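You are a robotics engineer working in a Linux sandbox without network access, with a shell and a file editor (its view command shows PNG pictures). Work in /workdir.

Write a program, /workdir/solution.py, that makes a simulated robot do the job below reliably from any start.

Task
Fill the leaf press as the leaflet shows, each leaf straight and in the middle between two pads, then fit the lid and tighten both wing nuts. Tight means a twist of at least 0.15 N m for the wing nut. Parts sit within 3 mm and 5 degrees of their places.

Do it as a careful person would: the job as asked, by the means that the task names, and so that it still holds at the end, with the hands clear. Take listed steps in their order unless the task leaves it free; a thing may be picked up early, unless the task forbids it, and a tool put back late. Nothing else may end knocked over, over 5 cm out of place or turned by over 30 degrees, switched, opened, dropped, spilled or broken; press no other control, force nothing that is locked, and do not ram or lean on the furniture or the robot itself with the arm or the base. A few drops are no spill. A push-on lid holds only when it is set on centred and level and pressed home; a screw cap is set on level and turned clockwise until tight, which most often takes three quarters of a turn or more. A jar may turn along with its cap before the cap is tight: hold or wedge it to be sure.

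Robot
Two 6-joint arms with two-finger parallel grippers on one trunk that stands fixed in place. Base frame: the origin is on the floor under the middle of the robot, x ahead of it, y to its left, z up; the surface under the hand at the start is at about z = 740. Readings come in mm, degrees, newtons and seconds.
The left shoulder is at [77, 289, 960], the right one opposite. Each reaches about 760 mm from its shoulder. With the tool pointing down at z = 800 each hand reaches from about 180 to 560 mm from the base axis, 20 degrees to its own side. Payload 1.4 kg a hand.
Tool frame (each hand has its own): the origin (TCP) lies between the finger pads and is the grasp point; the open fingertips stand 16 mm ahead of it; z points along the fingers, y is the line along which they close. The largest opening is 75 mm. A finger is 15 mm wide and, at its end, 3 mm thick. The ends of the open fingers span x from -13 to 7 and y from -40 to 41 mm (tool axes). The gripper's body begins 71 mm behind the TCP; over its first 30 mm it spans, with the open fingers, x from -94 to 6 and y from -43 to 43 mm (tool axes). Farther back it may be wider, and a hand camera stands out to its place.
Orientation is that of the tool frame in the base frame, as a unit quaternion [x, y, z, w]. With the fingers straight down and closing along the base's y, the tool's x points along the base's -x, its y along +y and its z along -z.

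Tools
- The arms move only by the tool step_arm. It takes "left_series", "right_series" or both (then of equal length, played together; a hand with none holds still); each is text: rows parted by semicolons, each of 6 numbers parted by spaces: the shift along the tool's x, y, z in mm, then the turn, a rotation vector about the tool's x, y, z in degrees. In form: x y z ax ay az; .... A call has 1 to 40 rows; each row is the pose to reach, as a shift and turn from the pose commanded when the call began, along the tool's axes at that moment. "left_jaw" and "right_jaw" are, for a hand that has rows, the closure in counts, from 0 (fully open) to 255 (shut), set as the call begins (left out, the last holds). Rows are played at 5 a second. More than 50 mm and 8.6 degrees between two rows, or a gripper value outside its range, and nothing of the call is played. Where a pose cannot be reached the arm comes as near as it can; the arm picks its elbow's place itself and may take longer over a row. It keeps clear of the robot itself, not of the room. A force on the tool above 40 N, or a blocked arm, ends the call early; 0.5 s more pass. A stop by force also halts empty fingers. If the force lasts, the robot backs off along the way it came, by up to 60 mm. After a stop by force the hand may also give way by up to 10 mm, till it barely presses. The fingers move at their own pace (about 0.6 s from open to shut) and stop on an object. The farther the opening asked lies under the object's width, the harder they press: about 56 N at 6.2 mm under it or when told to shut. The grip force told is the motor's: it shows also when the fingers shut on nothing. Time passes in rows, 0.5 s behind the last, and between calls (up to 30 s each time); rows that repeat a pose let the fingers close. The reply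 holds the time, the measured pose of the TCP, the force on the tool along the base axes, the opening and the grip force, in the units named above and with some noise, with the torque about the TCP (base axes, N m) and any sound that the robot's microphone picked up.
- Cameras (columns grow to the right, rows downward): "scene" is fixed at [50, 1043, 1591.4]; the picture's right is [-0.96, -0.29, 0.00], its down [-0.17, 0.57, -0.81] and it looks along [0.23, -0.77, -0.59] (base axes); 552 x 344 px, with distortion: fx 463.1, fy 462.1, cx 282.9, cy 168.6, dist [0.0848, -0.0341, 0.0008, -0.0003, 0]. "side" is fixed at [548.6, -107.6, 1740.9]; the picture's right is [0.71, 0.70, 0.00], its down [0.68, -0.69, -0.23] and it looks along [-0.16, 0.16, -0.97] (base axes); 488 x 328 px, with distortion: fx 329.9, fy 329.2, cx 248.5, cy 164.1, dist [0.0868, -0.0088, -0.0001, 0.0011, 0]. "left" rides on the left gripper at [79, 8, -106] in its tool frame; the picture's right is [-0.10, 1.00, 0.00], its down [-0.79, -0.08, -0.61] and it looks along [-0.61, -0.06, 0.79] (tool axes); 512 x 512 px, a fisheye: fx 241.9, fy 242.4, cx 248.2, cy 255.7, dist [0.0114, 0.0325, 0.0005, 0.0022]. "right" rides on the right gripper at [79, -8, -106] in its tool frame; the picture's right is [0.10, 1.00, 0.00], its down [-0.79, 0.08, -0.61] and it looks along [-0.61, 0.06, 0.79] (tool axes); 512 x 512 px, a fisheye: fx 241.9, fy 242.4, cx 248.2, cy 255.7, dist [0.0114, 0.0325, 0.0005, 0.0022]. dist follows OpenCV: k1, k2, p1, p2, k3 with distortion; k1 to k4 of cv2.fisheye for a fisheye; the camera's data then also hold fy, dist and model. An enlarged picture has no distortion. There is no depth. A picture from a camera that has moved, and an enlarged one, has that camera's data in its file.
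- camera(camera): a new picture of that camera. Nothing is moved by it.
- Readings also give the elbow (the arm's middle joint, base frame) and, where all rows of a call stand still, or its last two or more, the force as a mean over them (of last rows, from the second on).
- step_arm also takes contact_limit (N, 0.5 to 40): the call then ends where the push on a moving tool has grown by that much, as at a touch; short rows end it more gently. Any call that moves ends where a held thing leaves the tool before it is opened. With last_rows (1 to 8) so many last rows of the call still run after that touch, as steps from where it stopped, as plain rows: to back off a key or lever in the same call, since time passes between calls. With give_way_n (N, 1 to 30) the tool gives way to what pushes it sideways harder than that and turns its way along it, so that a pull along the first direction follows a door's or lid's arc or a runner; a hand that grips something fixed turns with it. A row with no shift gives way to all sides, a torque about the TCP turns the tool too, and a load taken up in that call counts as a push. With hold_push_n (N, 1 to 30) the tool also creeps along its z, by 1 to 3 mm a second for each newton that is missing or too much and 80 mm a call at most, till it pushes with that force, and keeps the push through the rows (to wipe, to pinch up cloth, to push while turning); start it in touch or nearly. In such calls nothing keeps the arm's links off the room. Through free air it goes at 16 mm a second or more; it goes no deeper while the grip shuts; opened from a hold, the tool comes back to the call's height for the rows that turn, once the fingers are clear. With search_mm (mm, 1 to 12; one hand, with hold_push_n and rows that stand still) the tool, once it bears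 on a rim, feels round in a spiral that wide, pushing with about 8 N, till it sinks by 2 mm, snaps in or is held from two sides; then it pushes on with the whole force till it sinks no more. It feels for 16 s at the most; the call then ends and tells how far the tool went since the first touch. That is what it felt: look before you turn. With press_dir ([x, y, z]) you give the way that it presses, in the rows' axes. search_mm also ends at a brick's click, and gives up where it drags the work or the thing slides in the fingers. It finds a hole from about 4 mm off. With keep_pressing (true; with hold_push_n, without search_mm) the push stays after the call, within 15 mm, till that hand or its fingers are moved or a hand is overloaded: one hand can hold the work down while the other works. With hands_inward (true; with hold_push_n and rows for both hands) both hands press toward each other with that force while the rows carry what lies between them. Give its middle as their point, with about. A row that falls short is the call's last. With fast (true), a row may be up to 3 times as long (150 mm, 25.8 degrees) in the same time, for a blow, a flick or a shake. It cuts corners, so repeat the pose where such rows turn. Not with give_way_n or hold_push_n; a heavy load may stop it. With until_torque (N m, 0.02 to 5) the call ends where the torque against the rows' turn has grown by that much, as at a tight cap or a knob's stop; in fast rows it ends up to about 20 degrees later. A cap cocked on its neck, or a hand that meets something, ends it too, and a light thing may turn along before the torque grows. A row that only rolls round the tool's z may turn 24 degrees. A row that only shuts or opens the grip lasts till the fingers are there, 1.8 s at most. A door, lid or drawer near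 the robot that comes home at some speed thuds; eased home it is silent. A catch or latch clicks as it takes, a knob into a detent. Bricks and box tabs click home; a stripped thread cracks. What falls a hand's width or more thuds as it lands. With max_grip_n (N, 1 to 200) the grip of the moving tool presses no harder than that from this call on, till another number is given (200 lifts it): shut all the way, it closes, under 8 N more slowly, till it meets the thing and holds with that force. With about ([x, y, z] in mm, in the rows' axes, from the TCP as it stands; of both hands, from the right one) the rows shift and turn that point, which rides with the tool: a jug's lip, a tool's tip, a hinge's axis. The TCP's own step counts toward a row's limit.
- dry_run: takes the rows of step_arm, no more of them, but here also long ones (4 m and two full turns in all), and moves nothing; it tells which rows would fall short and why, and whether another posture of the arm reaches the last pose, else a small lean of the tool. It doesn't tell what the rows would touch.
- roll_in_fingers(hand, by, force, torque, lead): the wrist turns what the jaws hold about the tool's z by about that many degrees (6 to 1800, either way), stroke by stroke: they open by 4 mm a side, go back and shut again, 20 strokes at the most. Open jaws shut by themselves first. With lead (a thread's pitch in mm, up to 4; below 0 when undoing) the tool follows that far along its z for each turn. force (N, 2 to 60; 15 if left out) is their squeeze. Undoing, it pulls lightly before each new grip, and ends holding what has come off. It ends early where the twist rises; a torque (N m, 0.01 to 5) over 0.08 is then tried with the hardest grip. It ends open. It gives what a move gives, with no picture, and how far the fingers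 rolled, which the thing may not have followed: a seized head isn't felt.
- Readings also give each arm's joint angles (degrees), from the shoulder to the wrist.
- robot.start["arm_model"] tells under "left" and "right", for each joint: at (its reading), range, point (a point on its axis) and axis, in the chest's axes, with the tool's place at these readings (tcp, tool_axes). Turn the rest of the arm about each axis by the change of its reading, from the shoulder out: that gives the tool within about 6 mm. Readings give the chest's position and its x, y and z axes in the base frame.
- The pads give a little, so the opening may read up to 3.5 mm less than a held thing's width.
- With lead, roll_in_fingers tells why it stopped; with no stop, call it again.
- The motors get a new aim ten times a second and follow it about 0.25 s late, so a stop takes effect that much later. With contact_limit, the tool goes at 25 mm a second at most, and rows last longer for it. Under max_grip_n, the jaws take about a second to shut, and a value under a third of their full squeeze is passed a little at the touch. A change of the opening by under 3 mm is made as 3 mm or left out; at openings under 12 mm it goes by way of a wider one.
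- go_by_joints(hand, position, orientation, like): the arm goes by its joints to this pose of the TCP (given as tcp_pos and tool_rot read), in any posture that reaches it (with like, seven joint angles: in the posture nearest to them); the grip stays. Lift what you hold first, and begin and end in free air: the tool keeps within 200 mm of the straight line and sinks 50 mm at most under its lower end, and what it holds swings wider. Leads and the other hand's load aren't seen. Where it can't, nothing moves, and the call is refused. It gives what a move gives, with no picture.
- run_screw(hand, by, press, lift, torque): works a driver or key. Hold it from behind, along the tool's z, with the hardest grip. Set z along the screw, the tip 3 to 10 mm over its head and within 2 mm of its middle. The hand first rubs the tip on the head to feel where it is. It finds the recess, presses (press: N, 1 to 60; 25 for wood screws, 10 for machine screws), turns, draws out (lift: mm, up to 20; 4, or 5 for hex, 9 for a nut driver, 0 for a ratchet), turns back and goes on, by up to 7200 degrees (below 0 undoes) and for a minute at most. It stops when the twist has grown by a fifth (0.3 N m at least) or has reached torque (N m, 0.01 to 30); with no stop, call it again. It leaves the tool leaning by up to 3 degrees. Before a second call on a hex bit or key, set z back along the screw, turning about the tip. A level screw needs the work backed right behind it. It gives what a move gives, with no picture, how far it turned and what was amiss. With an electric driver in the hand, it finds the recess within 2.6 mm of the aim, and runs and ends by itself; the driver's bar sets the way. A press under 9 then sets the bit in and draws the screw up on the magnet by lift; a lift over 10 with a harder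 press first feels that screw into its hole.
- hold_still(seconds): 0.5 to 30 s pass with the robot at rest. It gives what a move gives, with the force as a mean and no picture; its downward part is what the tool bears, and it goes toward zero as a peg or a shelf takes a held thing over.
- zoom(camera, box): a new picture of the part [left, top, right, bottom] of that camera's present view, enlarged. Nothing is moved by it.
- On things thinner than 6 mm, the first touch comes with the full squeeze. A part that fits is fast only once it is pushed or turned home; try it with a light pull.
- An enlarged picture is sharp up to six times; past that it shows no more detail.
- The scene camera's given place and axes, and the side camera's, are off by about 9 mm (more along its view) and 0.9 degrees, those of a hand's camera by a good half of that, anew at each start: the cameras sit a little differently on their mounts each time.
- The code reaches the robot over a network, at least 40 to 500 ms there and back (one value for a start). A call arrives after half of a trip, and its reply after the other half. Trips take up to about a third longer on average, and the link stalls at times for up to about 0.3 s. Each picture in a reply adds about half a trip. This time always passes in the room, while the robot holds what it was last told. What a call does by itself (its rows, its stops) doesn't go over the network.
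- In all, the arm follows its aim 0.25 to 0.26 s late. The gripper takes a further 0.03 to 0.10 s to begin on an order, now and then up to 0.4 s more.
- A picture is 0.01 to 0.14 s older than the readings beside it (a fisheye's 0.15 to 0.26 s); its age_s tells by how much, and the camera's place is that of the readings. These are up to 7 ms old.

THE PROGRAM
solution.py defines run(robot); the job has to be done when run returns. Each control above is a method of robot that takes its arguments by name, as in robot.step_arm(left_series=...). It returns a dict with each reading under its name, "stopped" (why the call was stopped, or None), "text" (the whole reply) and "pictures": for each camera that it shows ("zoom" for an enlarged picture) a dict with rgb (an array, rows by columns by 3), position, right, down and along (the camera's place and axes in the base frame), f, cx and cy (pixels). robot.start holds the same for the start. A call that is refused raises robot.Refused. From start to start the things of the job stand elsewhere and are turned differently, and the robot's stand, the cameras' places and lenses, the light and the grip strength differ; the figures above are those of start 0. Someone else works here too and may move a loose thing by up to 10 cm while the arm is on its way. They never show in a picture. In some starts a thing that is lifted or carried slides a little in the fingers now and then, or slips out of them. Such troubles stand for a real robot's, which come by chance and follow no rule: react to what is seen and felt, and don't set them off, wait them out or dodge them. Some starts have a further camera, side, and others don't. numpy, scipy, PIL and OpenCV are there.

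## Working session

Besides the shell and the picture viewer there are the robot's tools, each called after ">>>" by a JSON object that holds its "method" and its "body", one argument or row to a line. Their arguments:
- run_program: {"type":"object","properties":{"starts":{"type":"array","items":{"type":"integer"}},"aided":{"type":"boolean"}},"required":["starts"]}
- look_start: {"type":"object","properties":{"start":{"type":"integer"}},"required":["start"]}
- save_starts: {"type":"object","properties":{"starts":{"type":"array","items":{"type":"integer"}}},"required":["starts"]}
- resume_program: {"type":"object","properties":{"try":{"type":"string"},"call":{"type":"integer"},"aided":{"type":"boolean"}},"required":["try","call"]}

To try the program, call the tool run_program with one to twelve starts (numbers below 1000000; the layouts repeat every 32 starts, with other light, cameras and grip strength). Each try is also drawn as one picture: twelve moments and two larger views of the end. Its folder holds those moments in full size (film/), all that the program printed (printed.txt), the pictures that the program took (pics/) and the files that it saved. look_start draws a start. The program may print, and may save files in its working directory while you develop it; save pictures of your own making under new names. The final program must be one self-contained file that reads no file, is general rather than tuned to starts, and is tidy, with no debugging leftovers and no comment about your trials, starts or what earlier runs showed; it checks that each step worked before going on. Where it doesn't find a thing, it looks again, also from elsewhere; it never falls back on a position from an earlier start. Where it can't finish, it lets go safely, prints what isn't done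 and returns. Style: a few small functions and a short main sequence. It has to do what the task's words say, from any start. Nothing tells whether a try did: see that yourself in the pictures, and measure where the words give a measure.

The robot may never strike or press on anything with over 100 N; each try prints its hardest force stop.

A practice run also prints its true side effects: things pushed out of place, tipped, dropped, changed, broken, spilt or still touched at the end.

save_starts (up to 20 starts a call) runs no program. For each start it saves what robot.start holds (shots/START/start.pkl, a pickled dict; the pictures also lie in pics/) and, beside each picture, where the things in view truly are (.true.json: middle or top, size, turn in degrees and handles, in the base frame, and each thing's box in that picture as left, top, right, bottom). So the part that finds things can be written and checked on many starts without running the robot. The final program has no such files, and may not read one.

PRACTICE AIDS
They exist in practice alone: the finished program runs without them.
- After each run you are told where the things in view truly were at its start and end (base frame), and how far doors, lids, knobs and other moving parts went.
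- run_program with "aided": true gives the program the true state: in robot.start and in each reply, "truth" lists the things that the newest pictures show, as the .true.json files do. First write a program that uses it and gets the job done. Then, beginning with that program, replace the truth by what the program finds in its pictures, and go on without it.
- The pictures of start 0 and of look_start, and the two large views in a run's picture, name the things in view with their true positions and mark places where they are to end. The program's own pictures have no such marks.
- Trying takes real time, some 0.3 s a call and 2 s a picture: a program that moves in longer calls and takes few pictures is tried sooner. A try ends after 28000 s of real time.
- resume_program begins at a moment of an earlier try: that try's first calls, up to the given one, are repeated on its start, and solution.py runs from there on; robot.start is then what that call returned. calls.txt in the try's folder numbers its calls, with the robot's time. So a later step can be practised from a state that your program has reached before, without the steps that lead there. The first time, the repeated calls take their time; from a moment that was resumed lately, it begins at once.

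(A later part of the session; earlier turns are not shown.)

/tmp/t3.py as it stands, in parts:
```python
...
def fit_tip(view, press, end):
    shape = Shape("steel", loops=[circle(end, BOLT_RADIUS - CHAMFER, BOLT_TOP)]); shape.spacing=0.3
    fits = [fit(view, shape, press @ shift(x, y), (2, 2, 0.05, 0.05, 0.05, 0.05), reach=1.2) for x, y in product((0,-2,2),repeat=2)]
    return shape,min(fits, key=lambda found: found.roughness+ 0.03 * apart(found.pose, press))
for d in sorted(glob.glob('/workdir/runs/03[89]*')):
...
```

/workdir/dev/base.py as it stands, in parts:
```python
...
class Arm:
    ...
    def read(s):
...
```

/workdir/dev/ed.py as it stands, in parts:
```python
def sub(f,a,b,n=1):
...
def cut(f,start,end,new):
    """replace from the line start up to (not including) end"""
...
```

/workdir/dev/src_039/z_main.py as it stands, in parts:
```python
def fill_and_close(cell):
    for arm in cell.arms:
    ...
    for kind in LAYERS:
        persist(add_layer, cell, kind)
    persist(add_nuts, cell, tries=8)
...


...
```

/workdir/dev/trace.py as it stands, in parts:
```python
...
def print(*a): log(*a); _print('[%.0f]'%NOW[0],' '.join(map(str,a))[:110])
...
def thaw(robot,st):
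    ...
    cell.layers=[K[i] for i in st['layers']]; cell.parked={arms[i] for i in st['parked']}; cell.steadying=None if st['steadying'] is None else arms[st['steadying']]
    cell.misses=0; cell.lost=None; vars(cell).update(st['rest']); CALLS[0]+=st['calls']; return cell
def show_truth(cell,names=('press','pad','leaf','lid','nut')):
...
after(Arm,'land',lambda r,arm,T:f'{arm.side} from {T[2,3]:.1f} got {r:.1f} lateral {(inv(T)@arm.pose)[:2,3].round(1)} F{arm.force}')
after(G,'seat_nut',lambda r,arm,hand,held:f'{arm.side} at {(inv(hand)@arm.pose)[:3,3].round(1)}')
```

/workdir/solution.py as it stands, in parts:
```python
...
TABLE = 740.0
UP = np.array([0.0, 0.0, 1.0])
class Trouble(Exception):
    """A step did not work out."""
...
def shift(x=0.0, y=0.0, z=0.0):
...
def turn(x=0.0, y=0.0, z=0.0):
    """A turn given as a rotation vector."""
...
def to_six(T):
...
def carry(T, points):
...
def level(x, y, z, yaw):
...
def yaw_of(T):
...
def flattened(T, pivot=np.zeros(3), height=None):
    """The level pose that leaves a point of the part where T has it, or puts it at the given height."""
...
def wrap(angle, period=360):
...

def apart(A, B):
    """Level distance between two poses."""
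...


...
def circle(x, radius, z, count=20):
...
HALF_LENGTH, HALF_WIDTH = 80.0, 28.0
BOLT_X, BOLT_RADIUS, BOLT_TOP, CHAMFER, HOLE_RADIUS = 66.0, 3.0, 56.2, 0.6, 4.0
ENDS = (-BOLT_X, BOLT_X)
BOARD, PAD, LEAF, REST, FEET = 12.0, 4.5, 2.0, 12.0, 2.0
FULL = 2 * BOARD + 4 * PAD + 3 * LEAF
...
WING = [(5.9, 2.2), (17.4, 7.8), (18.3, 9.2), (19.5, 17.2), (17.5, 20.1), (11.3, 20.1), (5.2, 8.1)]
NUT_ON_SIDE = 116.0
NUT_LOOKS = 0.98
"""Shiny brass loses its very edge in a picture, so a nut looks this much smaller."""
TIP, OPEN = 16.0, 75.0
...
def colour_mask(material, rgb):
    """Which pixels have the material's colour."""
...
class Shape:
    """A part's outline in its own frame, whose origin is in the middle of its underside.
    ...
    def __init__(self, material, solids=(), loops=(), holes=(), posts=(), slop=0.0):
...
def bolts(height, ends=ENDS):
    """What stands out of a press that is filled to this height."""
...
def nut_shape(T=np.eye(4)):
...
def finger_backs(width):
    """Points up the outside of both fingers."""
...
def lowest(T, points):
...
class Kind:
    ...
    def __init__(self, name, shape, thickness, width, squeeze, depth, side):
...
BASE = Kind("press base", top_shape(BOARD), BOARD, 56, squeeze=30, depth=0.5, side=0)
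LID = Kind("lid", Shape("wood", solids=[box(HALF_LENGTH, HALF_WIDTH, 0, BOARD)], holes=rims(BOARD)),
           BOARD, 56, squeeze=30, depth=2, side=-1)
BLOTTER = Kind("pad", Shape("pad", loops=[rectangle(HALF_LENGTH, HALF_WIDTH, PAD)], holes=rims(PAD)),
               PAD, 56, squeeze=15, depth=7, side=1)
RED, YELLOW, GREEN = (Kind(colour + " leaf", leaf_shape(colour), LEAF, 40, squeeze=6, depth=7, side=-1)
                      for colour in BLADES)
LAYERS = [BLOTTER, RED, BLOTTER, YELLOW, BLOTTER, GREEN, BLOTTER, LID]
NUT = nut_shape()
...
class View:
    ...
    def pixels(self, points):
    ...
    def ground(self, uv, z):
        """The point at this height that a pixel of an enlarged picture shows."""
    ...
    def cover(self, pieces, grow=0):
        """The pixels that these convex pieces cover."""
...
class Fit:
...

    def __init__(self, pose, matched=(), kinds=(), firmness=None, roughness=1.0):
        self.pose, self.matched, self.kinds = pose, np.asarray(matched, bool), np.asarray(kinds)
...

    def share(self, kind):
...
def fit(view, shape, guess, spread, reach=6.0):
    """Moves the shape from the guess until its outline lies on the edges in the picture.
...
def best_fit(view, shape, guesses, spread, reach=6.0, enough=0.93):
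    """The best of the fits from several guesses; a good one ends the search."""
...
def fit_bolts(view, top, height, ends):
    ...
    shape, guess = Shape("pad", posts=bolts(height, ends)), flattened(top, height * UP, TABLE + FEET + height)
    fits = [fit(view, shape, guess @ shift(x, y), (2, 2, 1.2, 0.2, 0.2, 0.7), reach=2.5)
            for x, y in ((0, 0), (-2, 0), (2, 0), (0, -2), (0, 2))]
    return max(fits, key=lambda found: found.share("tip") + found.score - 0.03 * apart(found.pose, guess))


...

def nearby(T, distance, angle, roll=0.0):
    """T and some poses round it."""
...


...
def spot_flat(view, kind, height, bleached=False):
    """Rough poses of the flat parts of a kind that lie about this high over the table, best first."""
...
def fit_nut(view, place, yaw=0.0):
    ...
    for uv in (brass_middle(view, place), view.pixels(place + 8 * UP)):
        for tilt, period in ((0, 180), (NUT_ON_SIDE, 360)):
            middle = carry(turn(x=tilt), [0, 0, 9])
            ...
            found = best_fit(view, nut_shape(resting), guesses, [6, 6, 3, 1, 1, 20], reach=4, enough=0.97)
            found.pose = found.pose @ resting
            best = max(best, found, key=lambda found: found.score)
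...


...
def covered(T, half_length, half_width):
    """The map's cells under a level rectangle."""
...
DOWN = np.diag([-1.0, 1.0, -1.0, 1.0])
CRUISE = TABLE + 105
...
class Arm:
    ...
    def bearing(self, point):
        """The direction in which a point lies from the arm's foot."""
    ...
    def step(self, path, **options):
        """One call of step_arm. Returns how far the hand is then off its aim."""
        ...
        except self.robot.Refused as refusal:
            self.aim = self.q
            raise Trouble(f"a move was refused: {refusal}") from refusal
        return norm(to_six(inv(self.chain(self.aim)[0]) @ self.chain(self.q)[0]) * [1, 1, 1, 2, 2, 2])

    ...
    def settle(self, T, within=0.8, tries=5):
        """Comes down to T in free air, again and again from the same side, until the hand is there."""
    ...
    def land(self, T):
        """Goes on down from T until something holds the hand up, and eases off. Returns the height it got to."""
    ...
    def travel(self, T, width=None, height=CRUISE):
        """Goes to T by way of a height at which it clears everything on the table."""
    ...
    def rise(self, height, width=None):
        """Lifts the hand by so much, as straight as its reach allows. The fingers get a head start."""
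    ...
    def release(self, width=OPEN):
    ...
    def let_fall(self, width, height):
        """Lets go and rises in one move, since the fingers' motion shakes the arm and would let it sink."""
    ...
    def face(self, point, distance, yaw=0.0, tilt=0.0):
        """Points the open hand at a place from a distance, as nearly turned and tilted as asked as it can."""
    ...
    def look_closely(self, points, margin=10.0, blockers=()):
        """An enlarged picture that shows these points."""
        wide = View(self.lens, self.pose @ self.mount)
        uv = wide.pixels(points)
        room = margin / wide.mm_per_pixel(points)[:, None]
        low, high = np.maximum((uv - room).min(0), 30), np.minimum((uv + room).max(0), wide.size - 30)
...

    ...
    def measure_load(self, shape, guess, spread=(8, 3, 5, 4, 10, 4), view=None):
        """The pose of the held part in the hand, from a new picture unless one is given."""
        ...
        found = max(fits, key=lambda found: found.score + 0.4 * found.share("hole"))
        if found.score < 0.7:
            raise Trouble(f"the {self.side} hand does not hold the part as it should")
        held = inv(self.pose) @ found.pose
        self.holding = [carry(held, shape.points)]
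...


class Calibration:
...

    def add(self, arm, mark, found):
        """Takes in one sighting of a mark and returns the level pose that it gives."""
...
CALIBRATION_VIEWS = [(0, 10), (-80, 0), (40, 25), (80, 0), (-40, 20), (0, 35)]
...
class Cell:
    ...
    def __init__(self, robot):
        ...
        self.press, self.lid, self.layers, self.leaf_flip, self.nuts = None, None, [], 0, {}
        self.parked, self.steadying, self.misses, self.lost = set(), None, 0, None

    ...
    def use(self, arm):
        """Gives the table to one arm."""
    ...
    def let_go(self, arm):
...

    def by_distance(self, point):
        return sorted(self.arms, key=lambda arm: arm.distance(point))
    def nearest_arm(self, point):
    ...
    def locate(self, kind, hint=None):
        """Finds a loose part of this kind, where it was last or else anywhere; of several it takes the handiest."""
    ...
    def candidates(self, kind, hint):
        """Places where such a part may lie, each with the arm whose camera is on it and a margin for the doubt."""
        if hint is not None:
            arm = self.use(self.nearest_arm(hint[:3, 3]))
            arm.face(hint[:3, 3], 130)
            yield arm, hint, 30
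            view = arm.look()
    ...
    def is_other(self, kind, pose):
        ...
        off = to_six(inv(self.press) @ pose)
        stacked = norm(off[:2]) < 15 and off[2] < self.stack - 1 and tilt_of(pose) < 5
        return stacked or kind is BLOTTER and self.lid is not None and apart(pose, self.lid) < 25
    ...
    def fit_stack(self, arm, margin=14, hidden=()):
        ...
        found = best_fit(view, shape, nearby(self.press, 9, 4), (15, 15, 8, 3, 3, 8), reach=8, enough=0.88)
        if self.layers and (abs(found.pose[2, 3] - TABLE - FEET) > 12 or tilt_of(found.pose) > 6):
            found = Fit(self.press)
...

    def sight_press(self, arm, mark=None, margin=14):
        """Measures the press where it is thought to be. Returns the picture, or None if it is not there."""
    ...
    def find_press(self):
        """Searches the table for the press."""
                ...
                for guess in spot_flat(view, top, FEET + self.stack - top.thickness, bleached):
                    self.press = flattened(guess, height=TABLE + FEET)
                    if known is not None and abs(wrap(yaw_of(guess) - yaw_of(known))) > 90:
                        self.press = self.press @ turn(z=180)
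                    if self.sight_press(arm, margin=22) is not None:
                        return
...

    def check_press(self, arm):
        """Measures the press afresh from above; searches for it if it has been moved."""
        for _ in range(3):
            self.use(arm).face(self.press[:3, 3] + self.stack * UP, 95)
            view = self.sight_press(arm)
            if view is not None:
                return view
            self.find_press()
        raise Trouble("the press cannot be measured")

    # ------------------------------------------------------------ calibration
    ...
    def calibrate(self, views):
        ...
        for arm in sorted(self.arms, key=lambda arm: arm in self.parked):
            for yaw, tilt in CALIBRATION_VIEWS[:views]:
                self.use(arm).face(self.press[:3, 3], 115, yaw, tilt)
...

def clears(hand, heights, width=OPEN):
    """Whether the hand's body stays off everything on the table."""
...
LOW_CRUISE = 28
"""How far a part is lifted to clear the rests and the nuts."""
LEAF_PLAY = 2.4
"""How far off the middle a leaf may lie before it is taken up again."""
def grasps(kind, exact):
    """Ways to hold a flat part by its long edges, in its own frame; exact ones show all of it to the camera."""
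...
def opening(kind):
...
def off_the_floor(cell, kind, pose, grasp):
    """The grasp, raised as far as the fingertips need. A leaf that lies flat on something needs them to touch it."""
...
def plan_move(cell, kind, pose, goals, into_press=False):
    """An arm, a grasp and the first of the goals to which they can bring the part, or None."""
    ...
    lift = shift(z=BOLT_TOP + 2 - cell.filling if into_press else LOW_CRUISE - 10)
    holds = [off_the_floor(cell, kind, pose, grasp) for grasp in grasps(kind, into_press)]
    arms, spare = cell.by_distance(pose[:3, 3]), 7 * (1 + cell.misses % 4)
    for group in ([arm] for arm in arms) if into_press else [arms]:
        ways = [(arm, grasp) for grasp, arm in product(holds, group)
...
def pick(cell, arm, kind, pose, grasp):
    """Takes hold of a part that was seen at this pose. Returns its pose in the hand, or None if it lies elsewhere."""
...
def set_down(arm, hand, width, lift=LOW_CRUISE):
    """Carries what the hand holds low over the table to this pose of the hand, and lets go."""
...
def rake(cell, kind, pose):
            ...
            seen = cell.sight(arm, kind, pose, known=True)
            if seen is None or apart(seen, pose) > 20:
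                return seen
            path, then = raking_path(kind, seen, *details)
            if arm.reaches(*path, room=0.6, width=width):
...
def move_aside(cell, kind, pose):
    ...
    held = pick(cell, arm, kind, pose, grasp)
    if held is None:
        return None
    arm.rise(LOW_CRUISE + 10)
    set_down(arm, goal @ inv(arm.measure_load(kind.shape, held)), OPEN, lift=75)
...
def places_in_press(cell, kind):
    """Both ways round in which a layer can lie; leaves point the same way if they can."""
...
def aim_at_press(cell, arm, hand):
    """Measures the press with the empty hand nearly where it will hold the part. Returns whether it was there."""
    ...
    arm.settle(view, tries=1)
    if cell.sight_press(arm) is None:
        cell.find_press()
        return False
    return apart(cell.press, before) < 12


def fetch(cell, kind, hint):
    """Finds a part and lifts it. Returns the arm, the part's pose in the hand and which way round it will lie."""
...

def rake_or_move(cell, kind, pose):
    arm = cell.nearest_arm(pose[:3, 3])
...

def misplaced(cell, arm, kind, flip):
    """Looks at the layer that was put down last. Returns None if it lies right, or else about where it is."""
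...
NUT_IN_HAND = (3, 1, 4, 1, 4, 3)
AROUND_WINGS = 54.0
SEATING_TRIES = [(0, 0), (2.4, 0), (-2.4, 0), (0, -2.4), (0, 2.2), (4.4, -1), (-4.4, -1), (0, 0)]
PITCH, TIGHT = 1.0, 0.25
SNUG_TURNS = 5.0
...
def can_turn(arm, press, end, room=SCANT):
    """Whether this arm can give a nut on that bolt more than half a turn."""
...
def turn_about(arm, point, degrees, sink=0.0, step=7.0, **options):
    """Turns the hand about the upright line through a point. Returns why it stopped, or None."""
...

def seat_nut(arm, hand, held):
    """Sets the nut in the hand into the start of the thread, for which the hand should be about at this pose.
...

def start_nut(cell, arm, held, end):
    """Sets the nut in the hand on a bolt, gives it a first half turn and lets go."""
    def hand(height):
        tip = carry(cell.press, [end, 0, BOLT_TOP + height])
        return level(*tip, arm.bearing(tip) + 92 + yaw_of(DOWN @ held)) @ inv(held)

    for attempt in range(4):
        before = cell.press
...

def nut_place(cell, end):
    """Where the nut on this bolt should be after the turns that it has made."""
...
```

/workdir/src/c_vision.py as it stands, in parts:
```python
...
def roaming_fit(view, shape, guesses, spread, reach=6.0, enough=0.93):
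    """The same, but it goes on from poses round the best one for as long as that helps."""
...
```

View /workdir/view/t.png

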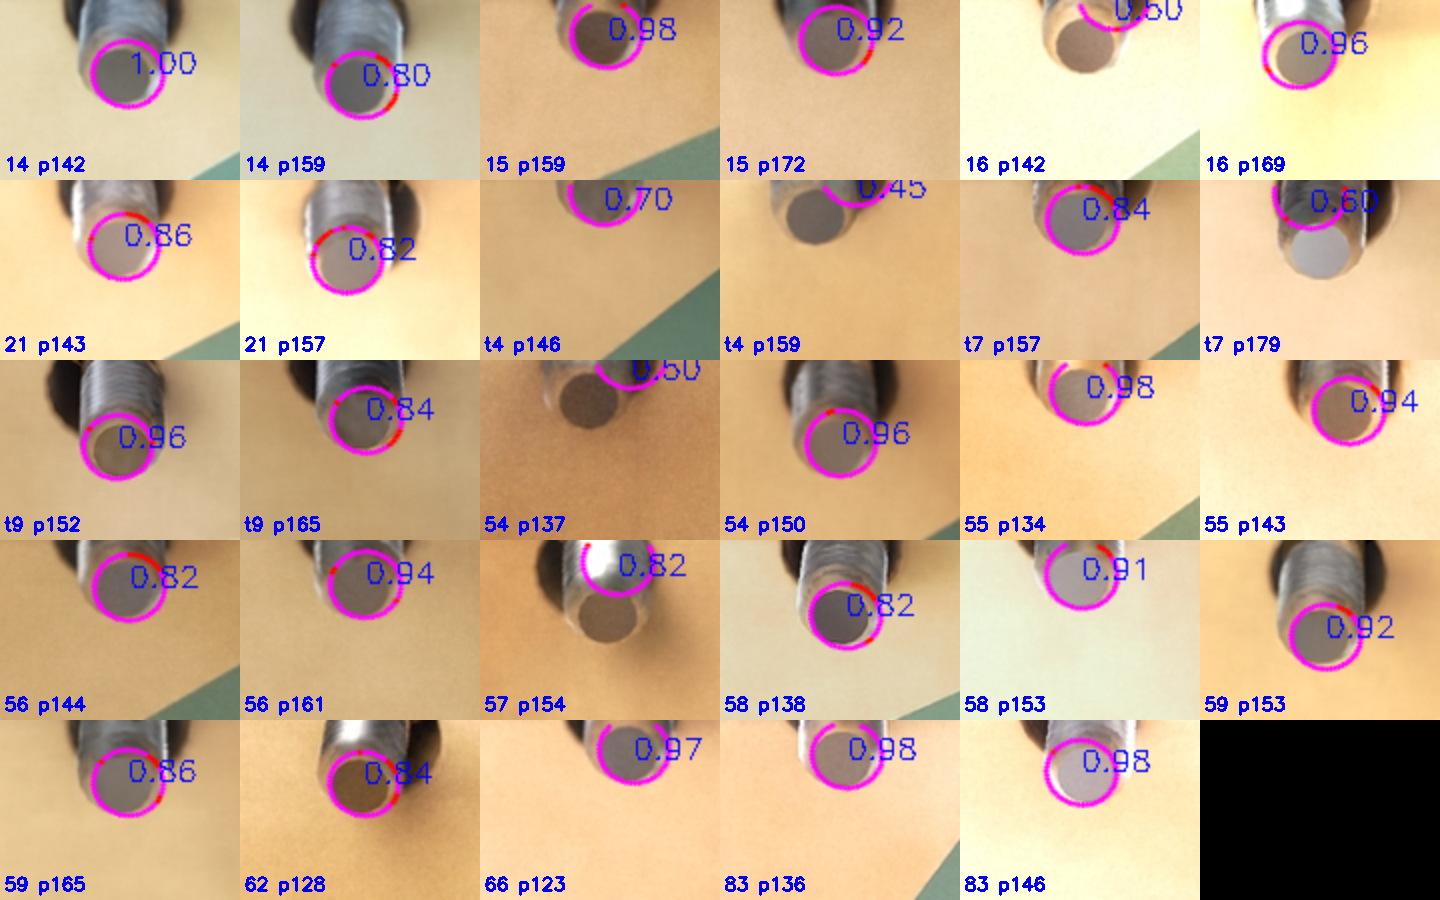

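```bash
cd /workdir; sed -i 's/BOLT_RADIUS - CHAMFER, BOLT_TOP)\]); shape.spacing=0.3/1.95, BOLT_TOP)]); shape.spacing=0.3/; s/return shape,min(fits, key=lambda found: found.roughness+ 0.03 \* apart(found.pose, press))/return shape,max(fits, key=lambda found: found.score-2*found.roughness- 0.03 * apart(found.pose, press))/' /tmp/t3.py; python /tmp/t3.py | cut -c1-80
```

```text
038_start14 142 landings 2 along 1.1 across -0.0 s1.00 tip0.00 r0.09 n40  s1.00 
038_start14 159 landings 2 along 0.9 across -0.3 s0.93 tip0.00 r0.15 n40  s0.96 
038_start15 159 landings 4 along 0.8 across -0.1 s1.00 tip0.00 r0.07 n40  s1.00 
038_start15 172 landings 4 along 1.0 across -0.9 s0.93 tip0.00 r0.11 n40  s0.95 
038_start16 142 landings 9 along 0.6 across 0.2 s1.00 tip0.00 r0.14 n40  s0.96 b
038_start16 169 landings 2 along -0.2 across -1.2 s1.00 tip0.00 r0.08 n40  s0.82
038_start21 143 landings 2 along 0.9 across -0.3 s0.93 tip0.00 r0.15 n40  s1.00 
038_start21 157 landings 4 along 1.8 across -0.9 s0.93 tip0.00 r0.16 n40  s0.96 
/038_start4 146 landings 2 along 0.8 across -0.1 s0.60 tip0.00 r0.19 n27  s1.00 
/038_start4 159 landings 3 along -0.6 across -1.7 s1.00 tip0.00 r0.06 n40  s0.94
/038_start7 157 landings 2 along 0.7 across -0.4 s1.00 tip0.00 r0.05 n40  s0.99 
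/038_start7 179 landings 2 along 0.9 across -0.0 s1.00 tip0.00 r0.07 n40  s0.97 
/038_start9 152 landings 2 along 0.9 across 0.0 s1.00 tip0.00 r0.09 n40  s1.00 b
/038_start9 165 landings 2 along 0.8 across -0.1 s1.00 tip0.00 r0.08 n40  s1.00 
039_start54 137 landings 2 along 1.2 across -1.0 s1.00 tip0.00 r0.05 n40  s0.99 
039_start54 150 landings 2 along 1.5 across -0.5 s0.93 tip0.00 r0.15 n40  s0.97 
039_start55 134 landings 2 along 0.6 across -0.1 s0.93 tip0.00 r0.10 n40  s0.94 
039_start55 143 landings 4 along 1.4 across 1.4 s0.97 tip0.00 r0.08 n40  s0.77 b
039_start56 144 landings 2 along 0.8 across -0.0 s0.95 tip0.00 r0.12 n40  s0.98 
039_start56 161 landings 2 along 0.9 across -0.1 s0.95 tip0.00 r0.10 n40  s0.97 
039_start57 154 landings 9 along 1.8 across 0.3 s0.95 tip0.00 r0.11 n40  s0.99 b
039_start58 138 landings 2 along 0.7 across -0.1 s1.00 tip0.00 r0.06 n40  s1.00 
039_start58 153 landings 2 along 0.9 across -0.2 s0.95 tip0.00 r0.11 n40  s0.95 
039_start59 153 landings 2 along 0.6 across -0.1 s0.95 tip0.00 r0.12 n40  s1.00 
039_start59 165 landings 2 along 0.7 across 0.0 s0.93 tip0.00 r0.13 n40  s0.97 b
039_start62 128 landings 2 along 0.7 across -0.1 s1.00 tip0.00 r0.10 n40  s0.98 
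039_start66 123 landings 9 along 1.5 across 1.9 s0.93 tip0.00 r0.16 n40  s0.98 b
039_start83 136 landings 2 along 0.5 across -0.0 s0.97 tip0.00 r0.15 n40  s0.91 
039_start83 146 landings 2 along 0.6 across 0.3 s0.97 tip0.00 r0.13 n40  s0.95 b
```

View /workdir/view/t.png

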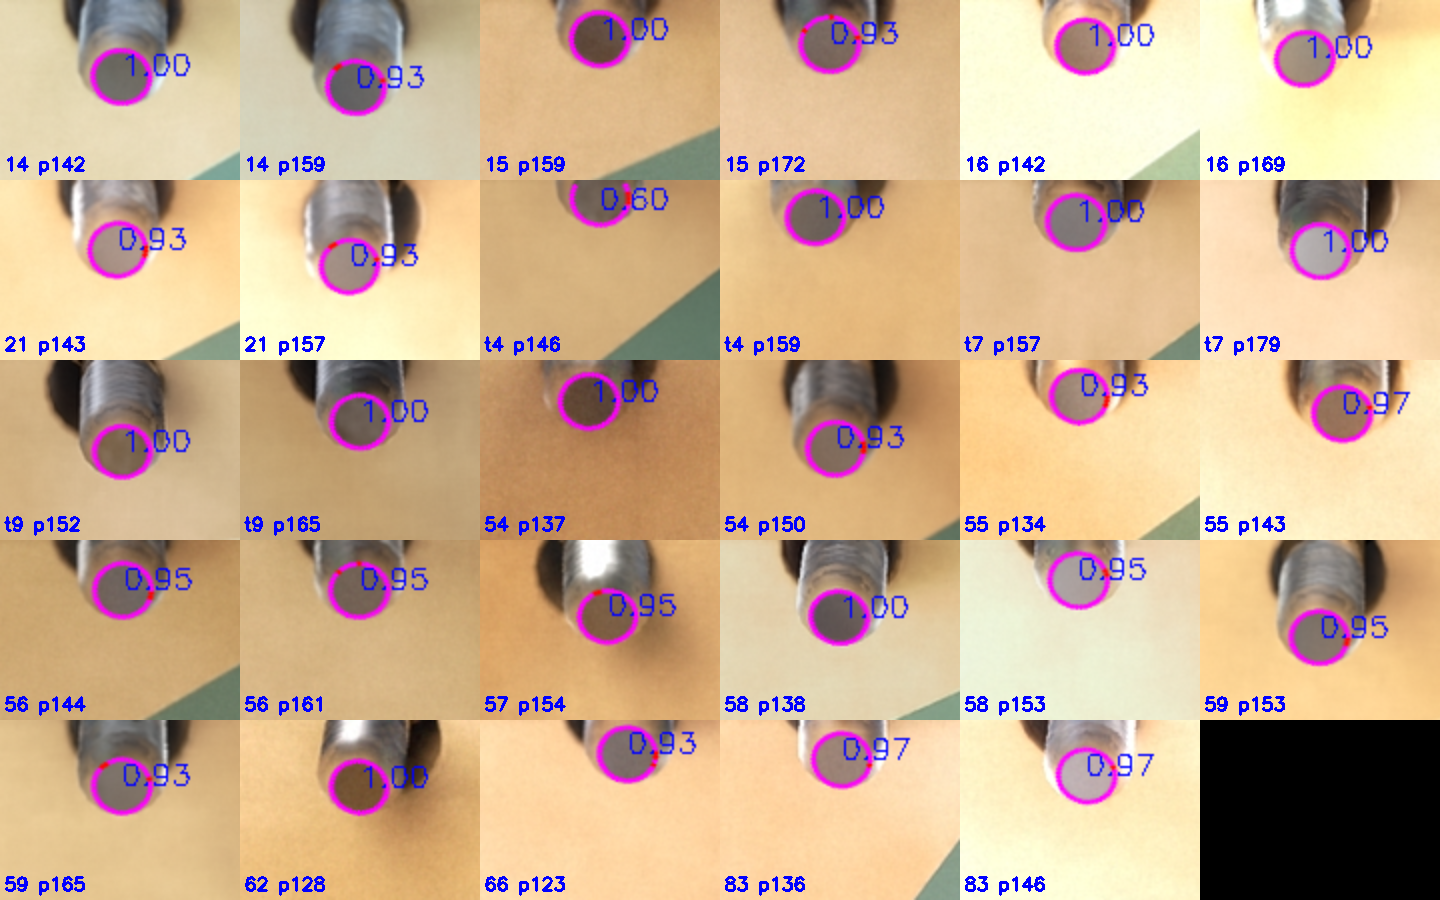

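```bash
cd /workdir; sed -i 's/; shape.spacing=0.3//; s/return shape,max(fits, key=lambda found: found.score-2\*found.roughness- 0.03 \* apart(found.pose, press))/return shape,min(fits, key=lambda found: found.roughness+ 0.015 * apart(found.pose, press))/' /tmp/t3.py; python /tmp/t3.py | cut -c1-80; cat dev/ed.py
```

```text
038_start14 142 landings 2 along 1.1 across -0.0 s0.50 tip0.00 r0.09 n20  s1.00 
038_start14 159 landings 2 along 0.8 across -0.3 s0.45 tip0.00 r0.15 n20  s0.96 
038_start15 159 landings 4 along 0.8 across -0.1 s0.50 tip0.00 r0.07 n20  s1.00 
038_start15 172 landings 4 along 1.0 across -0.9 s0.47 tip0.00 r0.10 n20  s0.95 
038_start16 142 landings 9 along 0.6 across 0.2 s0.50 tip0.00 r0.11 n20  s0.96 b
038_start16 169 landings 2 along -0.2 across -1.2 s0.50 tip0.00 r0.08 n20  s0.82
038_start21 143 landings 2 along 0.9 across -0.3 s0.45 tip0.00 r0.14 n20  s1.00 
038_start21 157 landings 4 along 1.8 across -0.9 s0.45 tip0.00 r0.15 n20  s0.96 
/038_start4 146 landings 2 along 0.0 across 0.0 s0.00 tip0.00 r1.00 n0  s1.00 bo
/038_start4 159 landings 3 along -0.6 across -1.7 s0.50 tip0.00 r0.07 n20  s0.94
/038_start7 157 landings 2 along 0.8 across -0.4 s0.50 tip0.00 r0.06 n20  s0.99 
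/038_start7 179 landings 2 along 0.9 across -0.0 s0.50 tip0.00 r0.08 n20  s0.97 
/038_start9 152 landings 2 along 0.9 across 0.0 s0.50 tip0.00 r0.09 n20  s1.00 b
/038_start9 165 landings 2 along 0.8 across -0.1 s0.50 tip0.00 r0.08 n20  s1.00 
039_start54 137 landings 2 along 1.2 across -1.0 s0.50 tip0.00 r0.06 n20  s0.99 
039_start54 150 landings 2 along 1.5 across -0.5 s0.45 tip0.00 r0.15 n20  s0.97 
039_start55 134 landings 2 along 0.6 across -0.1 s0.47 tip0.00 r0.09 n20  s0.94 
039_start55 143 landings 4 along 1.4 across 1.4 s0.45 tip0.00 r0.11 n20  s0.77 b
039_start56 144 landings 2 along 0.8 across -0.0 s0.47 tip0.00 r0.11 n20  s0.98 
039_start56 161 landings 2 along 0.9 across -0.1 s0.47 tip0.00 r0.09 n20  s0.97 
039_start57 154 landings 9 along 1.8 across 0.3 s0.47 tip0.00 r0.12 n20  s0.99 b
039_start58 138 landings 2 along 0.7 across -0.1 s0.50 tip0.00 r0.06 n20  s1.00 
039_start58 153 landings 2 along 0.9 across -0.2 s0.47 tip0.00 r0.12 n20  s0.95 
039_start59 153 landings 2 along 0.5 across -0.1 s0.47 tip0.00 r0.12 n20  s1.00 
039_start59 165 landings 2 along 0.7 across 0.0 s0.50 tip0.00 r0.07 n20  s0.97 b
039_start62 128 landings 2 along 0.7 across -0.1 s0.50 tip0.00 r0.10 n20  s0.98 
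039_start66 123 landings 9 along 1.5 across 1.9 s0.47 tip0.00 r0.15 n20  s0.98 b
039_start83 136 landings 2 along 0.5 across -0.0 s0.47 tip0.00 r0.16 n20  s0.91 
039_start83 146 landings 2 along 0.6 across 0.3 s0.50 tip0.00 r0.11 n20  s0.95 b
def sub(f,a,b,n=1):
    f='/workdir/src/'+f; s=open(f).read(); assert s.count(a)>=1,(f,a); assert n==0 or s.count(a)==1,('ambiguous',f,a); open(f,'w').write(s.replace(a,b))
def cut(f,start,end,new):
    """replace from the line start up to (not including) end"""
    f='/workdir/src/'+f; s=open(f).read(); i=s.index(start); j=len(s) if end is None else s.index(end,i+1); open(f,'w').write(s[:i]+new+s[j:])
A,B,C,D,E,F,G,Z='a_geometry.py','b_shapes.py','c_vision.py','d_arm.py','e_cell.py','f_layers.py','g_nuts.py','z_main.py'
```

```bash
cd /workdir; cat > /tmp/e1.py <<'E'
exec(open('/workdir/dev/ed.py').read())
# geometry
sub(A,'''def apart(A, B):''','''def same_way(T, like):
    """Of the two poses of a part whose ends look alike, the one that points as another does."""
    return T @ turn(z=180 * round(wrap(yaw_of(like) - yaw_of(T)) / 180))


def apart(A, B):''')
# shapes
sub(B,'''NUT_ON_SIDE = 116.0
''','''NUT_RESTS = [(turn(), 180, 1), (turn(x=116), 360, 1)] + [(turn(x=90) @ turn(z=roll), 360, 5) for roll in (-17, 17)]
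"""How a loose nut may rest, after what turn it looks the same again, and by how much it may rock."""
''')
sub(B,'''LAYERS = [BLOTTER''','''BOLT_FACE = Shape("steel", loops=[circle(0, 1.95, 0)])
LAYERS = [BLOTTER''')
# vision
sub(C,'''    def __init__(self, pose, matched=(), kinds=(), firmness=None, roughness=1.0):''','''    def __init__(self, pose, matched=(), kinds=(), firmness=0.0, roughness=1.0):''')
sub(C,'''    return max(fits, key=lambda found: found.share("tip") + found.score - 0.03 * apart(found.pose, guess))
''','''    best = max(fits, key=lambda found: found.share("tip") + found.score - 0.03 * apart(found.pose, guess))
    best.firmness += np.diag([0, 0, 0, 0, 0, TURNING_PLAY ** -2])
    return best


def fit_tip(view, tip):
    """Where the flat end of a bolt is that should be at this point."""
    fits = [fit(view, BOLT_FACE, shift(*tip + [x, y, 0]), (2, 2, 0.05, 0.05, 0.05, 0.05), reach=1.2)
            for x, y in product((0, -2, 2), repeat=2)]
    best = min(fits, key=lambda found: found.roughness + 0.015 * norm(found.pose[:3, 3] - tip))
    return best.pose[:3, 3] if best.roughness < 0.24 else tip
''')
sub(C,'(2, 2, 1.2, 0.2, 0.2, 0.7), reach=2.5)','(2, 2, 1.2, 0.2, 0.2, TURNING_PLAY), reach=2.5)')
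sub(B,'''BOARD, PAD, LEAF, REST, FEET''','''TURNING_PLAY = 0.7
"""How far a layer may be turned against the bolts."""
BOARD, PAD, LEAF, REST, FEET''')
sub(C,'''def nearby(T,''','''def lies_open(view, kind, T):
    """Whether a leaf, or the wood of the base, shows round this pose."""
    rgb = view.rgb[view.cover([carry(T, 0.6 * RED.corners)]) > view.blind]
    shows = colour_mask(kind.shape.material, rgb) if kind.is_leaf else rgb[:, 2] < 0.75 * rgb[:, 0]
    return shows.sum() > 0.4 * len(rgb)


def nearby(T,''')
cut(C,'''        for tilt, period in ((0, 180), (NUT_ON_SIDE, 360)):''','''            found.pose = found.pose @ resting''','''        for attitude, period, rock in NUT_RESTS:
            middle = carry(attitude, [0, 0, 9])
            resting = shift(-middle[0], -middle[1], -lowest(attitude, NUT.points)) @ attitude
            x, y, _ = view.ground(uv, place[2] + middle[2] + resting[2, 3])
            guesses = [level(x, y, place[2], yaw + more) for more in range(0, period, 20)]
            found = best_fit(view, nut_shape(resting), guesses, [6, 6, 3, rock, rock, 20], reach=4, enough=0.97)
''')
# arm
sub(D,'''                self.aim = self.q
                return self.reply["stopped"] or "the arm fell short"
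''','''                self.aim, stopped = self.q, self.reply["stopped"] or "the arm fell short"
                if self.holding and "left the tool" in stopped:
                    self.source = None
                    raise Trouble(f"a part has slipped out of the {self.side} hand")
                return stopped
''')
sub(D,'''        uv = wide.pixels(points)
''','''        uv = np.clip(wide.pixels(points), 30, wide.size - 30)
''')
sub(D,'''    def add(self, arm, mark, found):''','''    def knows(self, arm):
        return any(sighting[0] is arm for sighting in self.sightings)

    def add(self, arm, mark, found):''')
# cell
sub(E,'self.parked, self.steadying, self.misses, self.lost = set(), None, 0, None','self.parked, self.steadying, self.misses, self.hint = set(), None, 0, None')
sub(E,'''        if hint is not None:
            arm = self.use(self.nearest_arm(hint[:3, 3]))
            arm.face(hint[:3, 3], 130)
''','''        for yaw in () if hint is None else (0, 70):
            arm = self.use(self.nearest_arm(hint[:3, 3]))
            arm.face(hint[:3, 3], 130, yaw)
''')
sub(E,'off[2] < self.stack - 1 and','off[2] < self.filling - 1.5 and')
sub(E,'''        if self.layers and (abs(found.pose[2, 3] - TABLE - FEET) > 12''','''        if not self.layers and found.score < 0.88:
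            spots = [same_way(T, self.press) for T in spot_flat(view, LID, FEET, bleached=True)]
            guesses = [T for T in spots if apart(T, self.press) < 70] + [found.pose]
            found = roaming_fit(view, shape, guesses, (20, 20, 24, 10, 10, 10), reach=10, enough=0.88)
        if self.layers and (abs(found.pose[2, 3] - TABLE - FEET) > 12''')
sub(E,'def sight_press(self, arm, mark=None, margin=14):','def sight_press(self, arm, mark=None, margin=14, least=0.7):')
sub(E,'''        if found.score < 0.7:
            return None
        top, bare''','''        if found.score < least:
            return None
        top, bare''')
sub(E,'''                    self.press = flattened(guess, height=TABLE + FEET)
                    if known is not None and abs(wrap(yaw_of(guess) - yaw_of(known))) > 90:
                        self.press = self.press @ turn(z=180)
''','''                    self.press = flattened(guess if known is None else same_way(guess, known), height=TABLE + FEET)
''')
sub(E,'''    def check_press(self, arm):
        """Measures the press afresh from above; searches for it if it has been moved."""
        for _ in range(3):
            self.use(arm).face(self.press[:3, 3] + self.stack * UP, 95)
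            view = self.sight_press(arm)
            if view is not None:
                return view
            self.find_press()
        raise Trouble("the press cannot be measured")
''','''    def walk_round(self, arm, least=0.7):
        """Measures the press from one side after another until that works. Returns the picture or None."""
        for yaw in (0, -70, 70):
            self.use(arm).face(self.press[:3, 3] + self.stack * UP, 95, yaw)
            view = self.sight_press(arm, least=least)
            if view is not None:
                return view
        return None

    def check_press(self, arm):
        """Measures the press afresh; searches for it if it has been moved."""
        if self.walk_round(arm) is None:
            self.find_press()
            if self.walk_round(arm) is None:
                raise Trouble("the press cannot be measured")
''')
cut(E,'''            for yaw, tilt in CALIBRATION_VIEWS[:views]:''','''def clears(''','''            missed = 0
            for yaw, tilt in CALIBRATION_VIEWS[:views]:
                self.use(arm).face(self.press[:3, 3], 115, yaw, tilt)
                if self.sight_press(arm, mark, margin=28 if self.calibration.knows(arm) else 55) is None:
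                    self.find_press()
                    mark, missed = len(self.calibration.marks) - 1, missed + 1
            if missed > views / 2:
                raise Trouble(f"the {arm.side} hand's camera does not make out the press")


''')
sub(E,'''    def by_distance(self, point):''','''    def working_arm(self):
        return self.right if self.left in self.parked else self.left

    def by_distance(self, point):''')
open('/workdir/src/'+E,'a').write('''

def spares_bolts(hand, press, width):
    """Whether the fingers stay off both bolts."""
    x, y, z = carry(inv(press) @ hand, finger_backs(width)).T
    return ((np.hypot(abs(x) - BOLT_X, y) > 14) | (z > BOLT_TOP + 4)).all()
''')
# layers
sub(F,'LEAF_PLAY = 2.4','LEAF_PLAY = 2.2')
sub(F,'''    holds = [off_the_floor(cell, kind, pose, grasp) for grasp in grasps(kind, into_press)]
''','''    holds = [off_the_floor(cell, kind, pose, grasp) for grasp in grasps(kind, into_press)]
    holds = [grasp for grasp in holds if spares_bolts(pose @ grasp, cell.press, opening(kind))]
''')
sub(F,'''            if seen is None or apart(seen, pose) > 20:
                return seen
''','''            if seen is None or apart(seen, pose) > 20:
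                return pose
''')
sub(F,'''    if held is None:
        return None
    arm.rise(LOW_CRUISE + 10)''','''    if held is None:
        return pose
    arm.rise(LOW_CRUISE + 10)''')
sub(F,'''    if cell.sight_press(arm) is None:
        cell.find_press()
        return False
''','''    if cell.sight_press(arm) is None:
        cell.hint = cell.press @ shift(z=cell.filling)
        cell.find_press()
        return False
''')
cut(F,'def fetch(cell, kind, hint):','def rake_or_move','''def hides_press(cell, pose):
    return (covered(cell.press, HALF_LENGTH, HALF_WIDTH) & covered(flattened(pose), HALF_LENGTH, HALF_WIDTH)).any()


def fetch(cell, kind):
    """Finds a part and lifts it. Returns the arm, the part's pose in the hand and which way round it will lie."""
    for _ in range(9):
        pose = cell.hint = cell.locate(kind, cell.hint)
        plan = plan_move(cell, kind, pose, places_in_press(cell, kind), into_press=True)
        if plan is None or not kind.is_leaf and hides_press(cell, pose):
            cell.hint = rake_or_move(cell, kind, pose)
            continue
        arm, grasp, goal = plan
        flip = abs(round(wrap(yaw_of(goal) - yaw_of(cell.press))))
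        if kind.is_leaf:
            cell.leaf_flip = flip
        elif not aim_at_press(cell, arm, shift(z=BOLT_TOP + 4 - cell.filling) @ goal @ grasp):
            continue
        held = pick(cell, arm, kind, pose, grasp)
        if held is not None:
            arm.rise(LOW_CRUISE)
            return arm, arm.measure_load(kind.shape, held), flip
    raise Trouble(f"the {kind.name} cannot be picked up")


''')
cut(F,'def misplaced(',None,'''def view_with(cell, kind):
    """A picture of the press if it looks as it would with one more layer, or else None."""
    arm, before, least = cell.working_arm(), cell.press, 0.7 if kind.is_leaf else 0.8
    cell.layers.append(kind)
    try:
        view = cell.sight_press(arm, least=least) or cell.walk_round(arm, least)
    finally:
        cell.layers.pop()
    if abs(wrap(yaw_of(cell.press) - yaw_of(before))) > 8:
        cell.press, view = before, None
    return view


def lies_right(cell, kind):
    """Whether the layer that comes next is seen to lie in its place."""
    view = view_with(cell, kind)
    if view is None:
        return False
    place = places_in_press(cell, kind)[0]
    if kind is BLOTTER:
        return not lies_open(view, cell.layers[-1] if cell.layers else BASE, place)
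    spread, play = ((8, 8, 0.4, 0.5, 0.5, 8), LEAF_PLAY) if kind.is_leaf else ((8, 8, 4, 2, 2, 8), 6.0)
    found = best_fit(view, kind.shape, nearby(place, 5, 4), spread)
    off = to_six(inv(place) @ found.pose)
    return found.score > 0.7 and norm(off[:2]) < play and -4 < off[2] < 7 and norm(off[3:]) < 4


def add_layer(cell, kind):
    """Puts the next layer into the press until it lies right, as one that has slipped out over it may do already."""
    for _ in range(5):
        if cell.hint is not None and apart(cell.hint, cell.press) < 40 and lies_right(cell, kind):
            return cell.layers.append(kind)
        arm, held, flip = fetch(cell, kind)
        (lay_leaf if kind.is_leaf else thread_on)(cell, arm, kind, held, flip)
        cell.hint = places_in_press(cell, kind)[0]
        arm.let_fall(arm.width + 13, 55)
    raise Trouble(f"the {kind.name} does not lie right")


# ---------------------------------------------------------------- when a step fails

def persist(step, cell, *details, tries=5):
    """Repeats a step, from empty hands, until it works."""
    cell.hint = None
    for _ in range(tries - 1):
        try:
            return step(cell, *details)
        except Trouble as trouble:
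            print(f"Trying again, because {trouble}.")
            empty_hands(cell)
    return step(cell, *details)


def put_back(cell, arm):
    """Returns a part to where it was taken from, unless it has slipped out, and notes about where it then is."""
    def beneath(hand):
        return level(*carry(hand, middle)[:2], TABLE + REST, yaw_of(hand))

    middle, source = arm.holding[0].mean(0), arm.source
    cell.hint = beneath(arm.pose)
    if source is not None:
        arm.play([arm.aim] * 8)
        if arm.width > 2:
            set_down(cell.use(arm), shift(z=1) @ source, min(arm.width + 16, OPEN), lift=90)
            cell.hint = beneath(source)
    arm.holding = []


def empty_hands(cell):
    """Puts back whatever the hands hold and lifts them clear."""
    for arm in cell.arms:
        for _ in range(3):
            if arm.holding:
                with suppress(Trouble):
                    put_back(cell, arm)
        if arm not in cell.parked:
            with suppress(Trouble):
                cell.let_go(arm)
                arm.release(min(max(arm.width + 16, 30), OPEN))
                arm.rise(50)
''')
# nuts
cut(G,'SEATING_TRIES =','PITCH, TIGHT','''SEATING_TRIES = [(0, 0), (-2.2, 0), (2.2, 0), (-1.1, 1.9), (-1.1, -1.9), (1.1, 1.9), (1.1, -1.9), (0, 0)]
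''')
cut(G,'def seat_nut(','def nut_place(','''def aim_at_bolt(cell, arm, held, end):
    """Measures a bolt and the nut in the hand side by side. Returns the hand that joins them and the nut's pose."""
    def hand(point):
        return level(*point, arm.bearing(point) + 92 + yaw_of(DOWN @ held)) @ inv(held)

    for attempt in range(4):
        before, beside = cell.press, hand(carry(cell.press, [end, 0, BOLT_TOP + 16])) @ shift(-20)
        cell.use(arm).travel(shift(z=8) @ beside, height=CRUISE + 20)
        arm.settle(beside, tries=1)
        if cell.sight_press(arm) is None:
            cell.find_press()
        elif apart(cell.press, before) < 10:
            break
        if attempt == 3 or not can_turn(arm, cell.press, end):
            raise Trouble("the press has been moved")
    tip = carry(cell.press, [end, 0, BOLT_TOP])
    view = arm.look_closely(np.r_[carry(arm.pose @ held, NUT.points), [tip]], margin=11)
    held = arm.measure_load(NUT, held, spread=NUT_IN_HAND, view=view)
    return hand(fit_tip(view, tip)), held


def seat_nut(arm, hand, held, side):
    """Sets the nut into the start of the thread, for which the hand should be about at this pose. Tells if it went in.

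    A first touch with the nut's rim tells how high the tip is, and so how far along its line of sight the camera
    misjudged the nut. On the thread the nut sits lower than that.
    """
    on_rim = arm.land(hand @ shift(0, 5.5 * side, -7))
    sight = held[:3, 3] - arm.mount[:3, 3]
    hand = hand @ shift(*sight / sight[2] * (hand[2, 3] - on_rim))
    return any(arm.land(hand @ shift(x, y, -3.5)) < on_rim - 1 for x, y in SEATING_TRIES)


def start_nut(cell, arm, held, end):
    """Sets the nut in the hand on a bolt, gives it a first half turn and lets go."""
    for side in (1, -1):
        hand, held = aim_at_bolt(cell, arm, held, end)
        if seat_nut(arm, hand, held, side):
            break
    turn_about(arm, (arm.pose @ held)[:3, 3], -184, sink=2.5)
    arm.release(AROUND_WINGS)
    arm.rise(32)


''')
sub(G,'''        start_nut(cell, arm, held, end)
        cell.nuts[end] = 0.0
''','''        try:
            start_nut(cell, arm, held, end)
        except Trouble as trouble:
            print(f"Looking for the wing nut, because {trouble}.")
            empty_hands(cell)
        cell.nuts[end] = 0.0
''')
sub(Z,'persist(add_layer, cell, kind)','persist(add_layer, cell, kind, tries=8)')
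E
python /tmp/e1.py && sed -i "s/^after(G,'misplaced'.*/after(G,'lies_right',lambda r,c,kind:f'{kind.name} {\"OK\" if r else \"BAD\"} {to_six(inv(places_in_press(c,kind)[0])@LAST[0].pose)} {sc()}')\nafter(G,'fit_tip',lambda r,v,t:str((r-t).round(1)))\nafter(G,'put_back',lambda r,c,arm:f'{arm.side} w{arm.width} hint{P(c.hint)}')/; s/cell.lost=None/cell.hint=None/; s/lambda r,arm,hand,held:f'{arm.side} at/lambda r,arm,hand,held,side:f'{arm.side} {r} at/" dev/trace.py && dev/mk.sh src/z_main.py && python dev/names.py solution.py; grep -n "check_press\|\.lost" solution.py
```

```text
undefined set()
unused []
long []
1256:    def check_press(self, arm):
1764:    cell.check_press(cell.nearest_arm(cell.press[:3, 3]))
1774:    cell.check_press(arm)
1809:        cell.check_press(arm)
2010:            cell.check_press(arm)
2049:            cell.check_press(arm)
```

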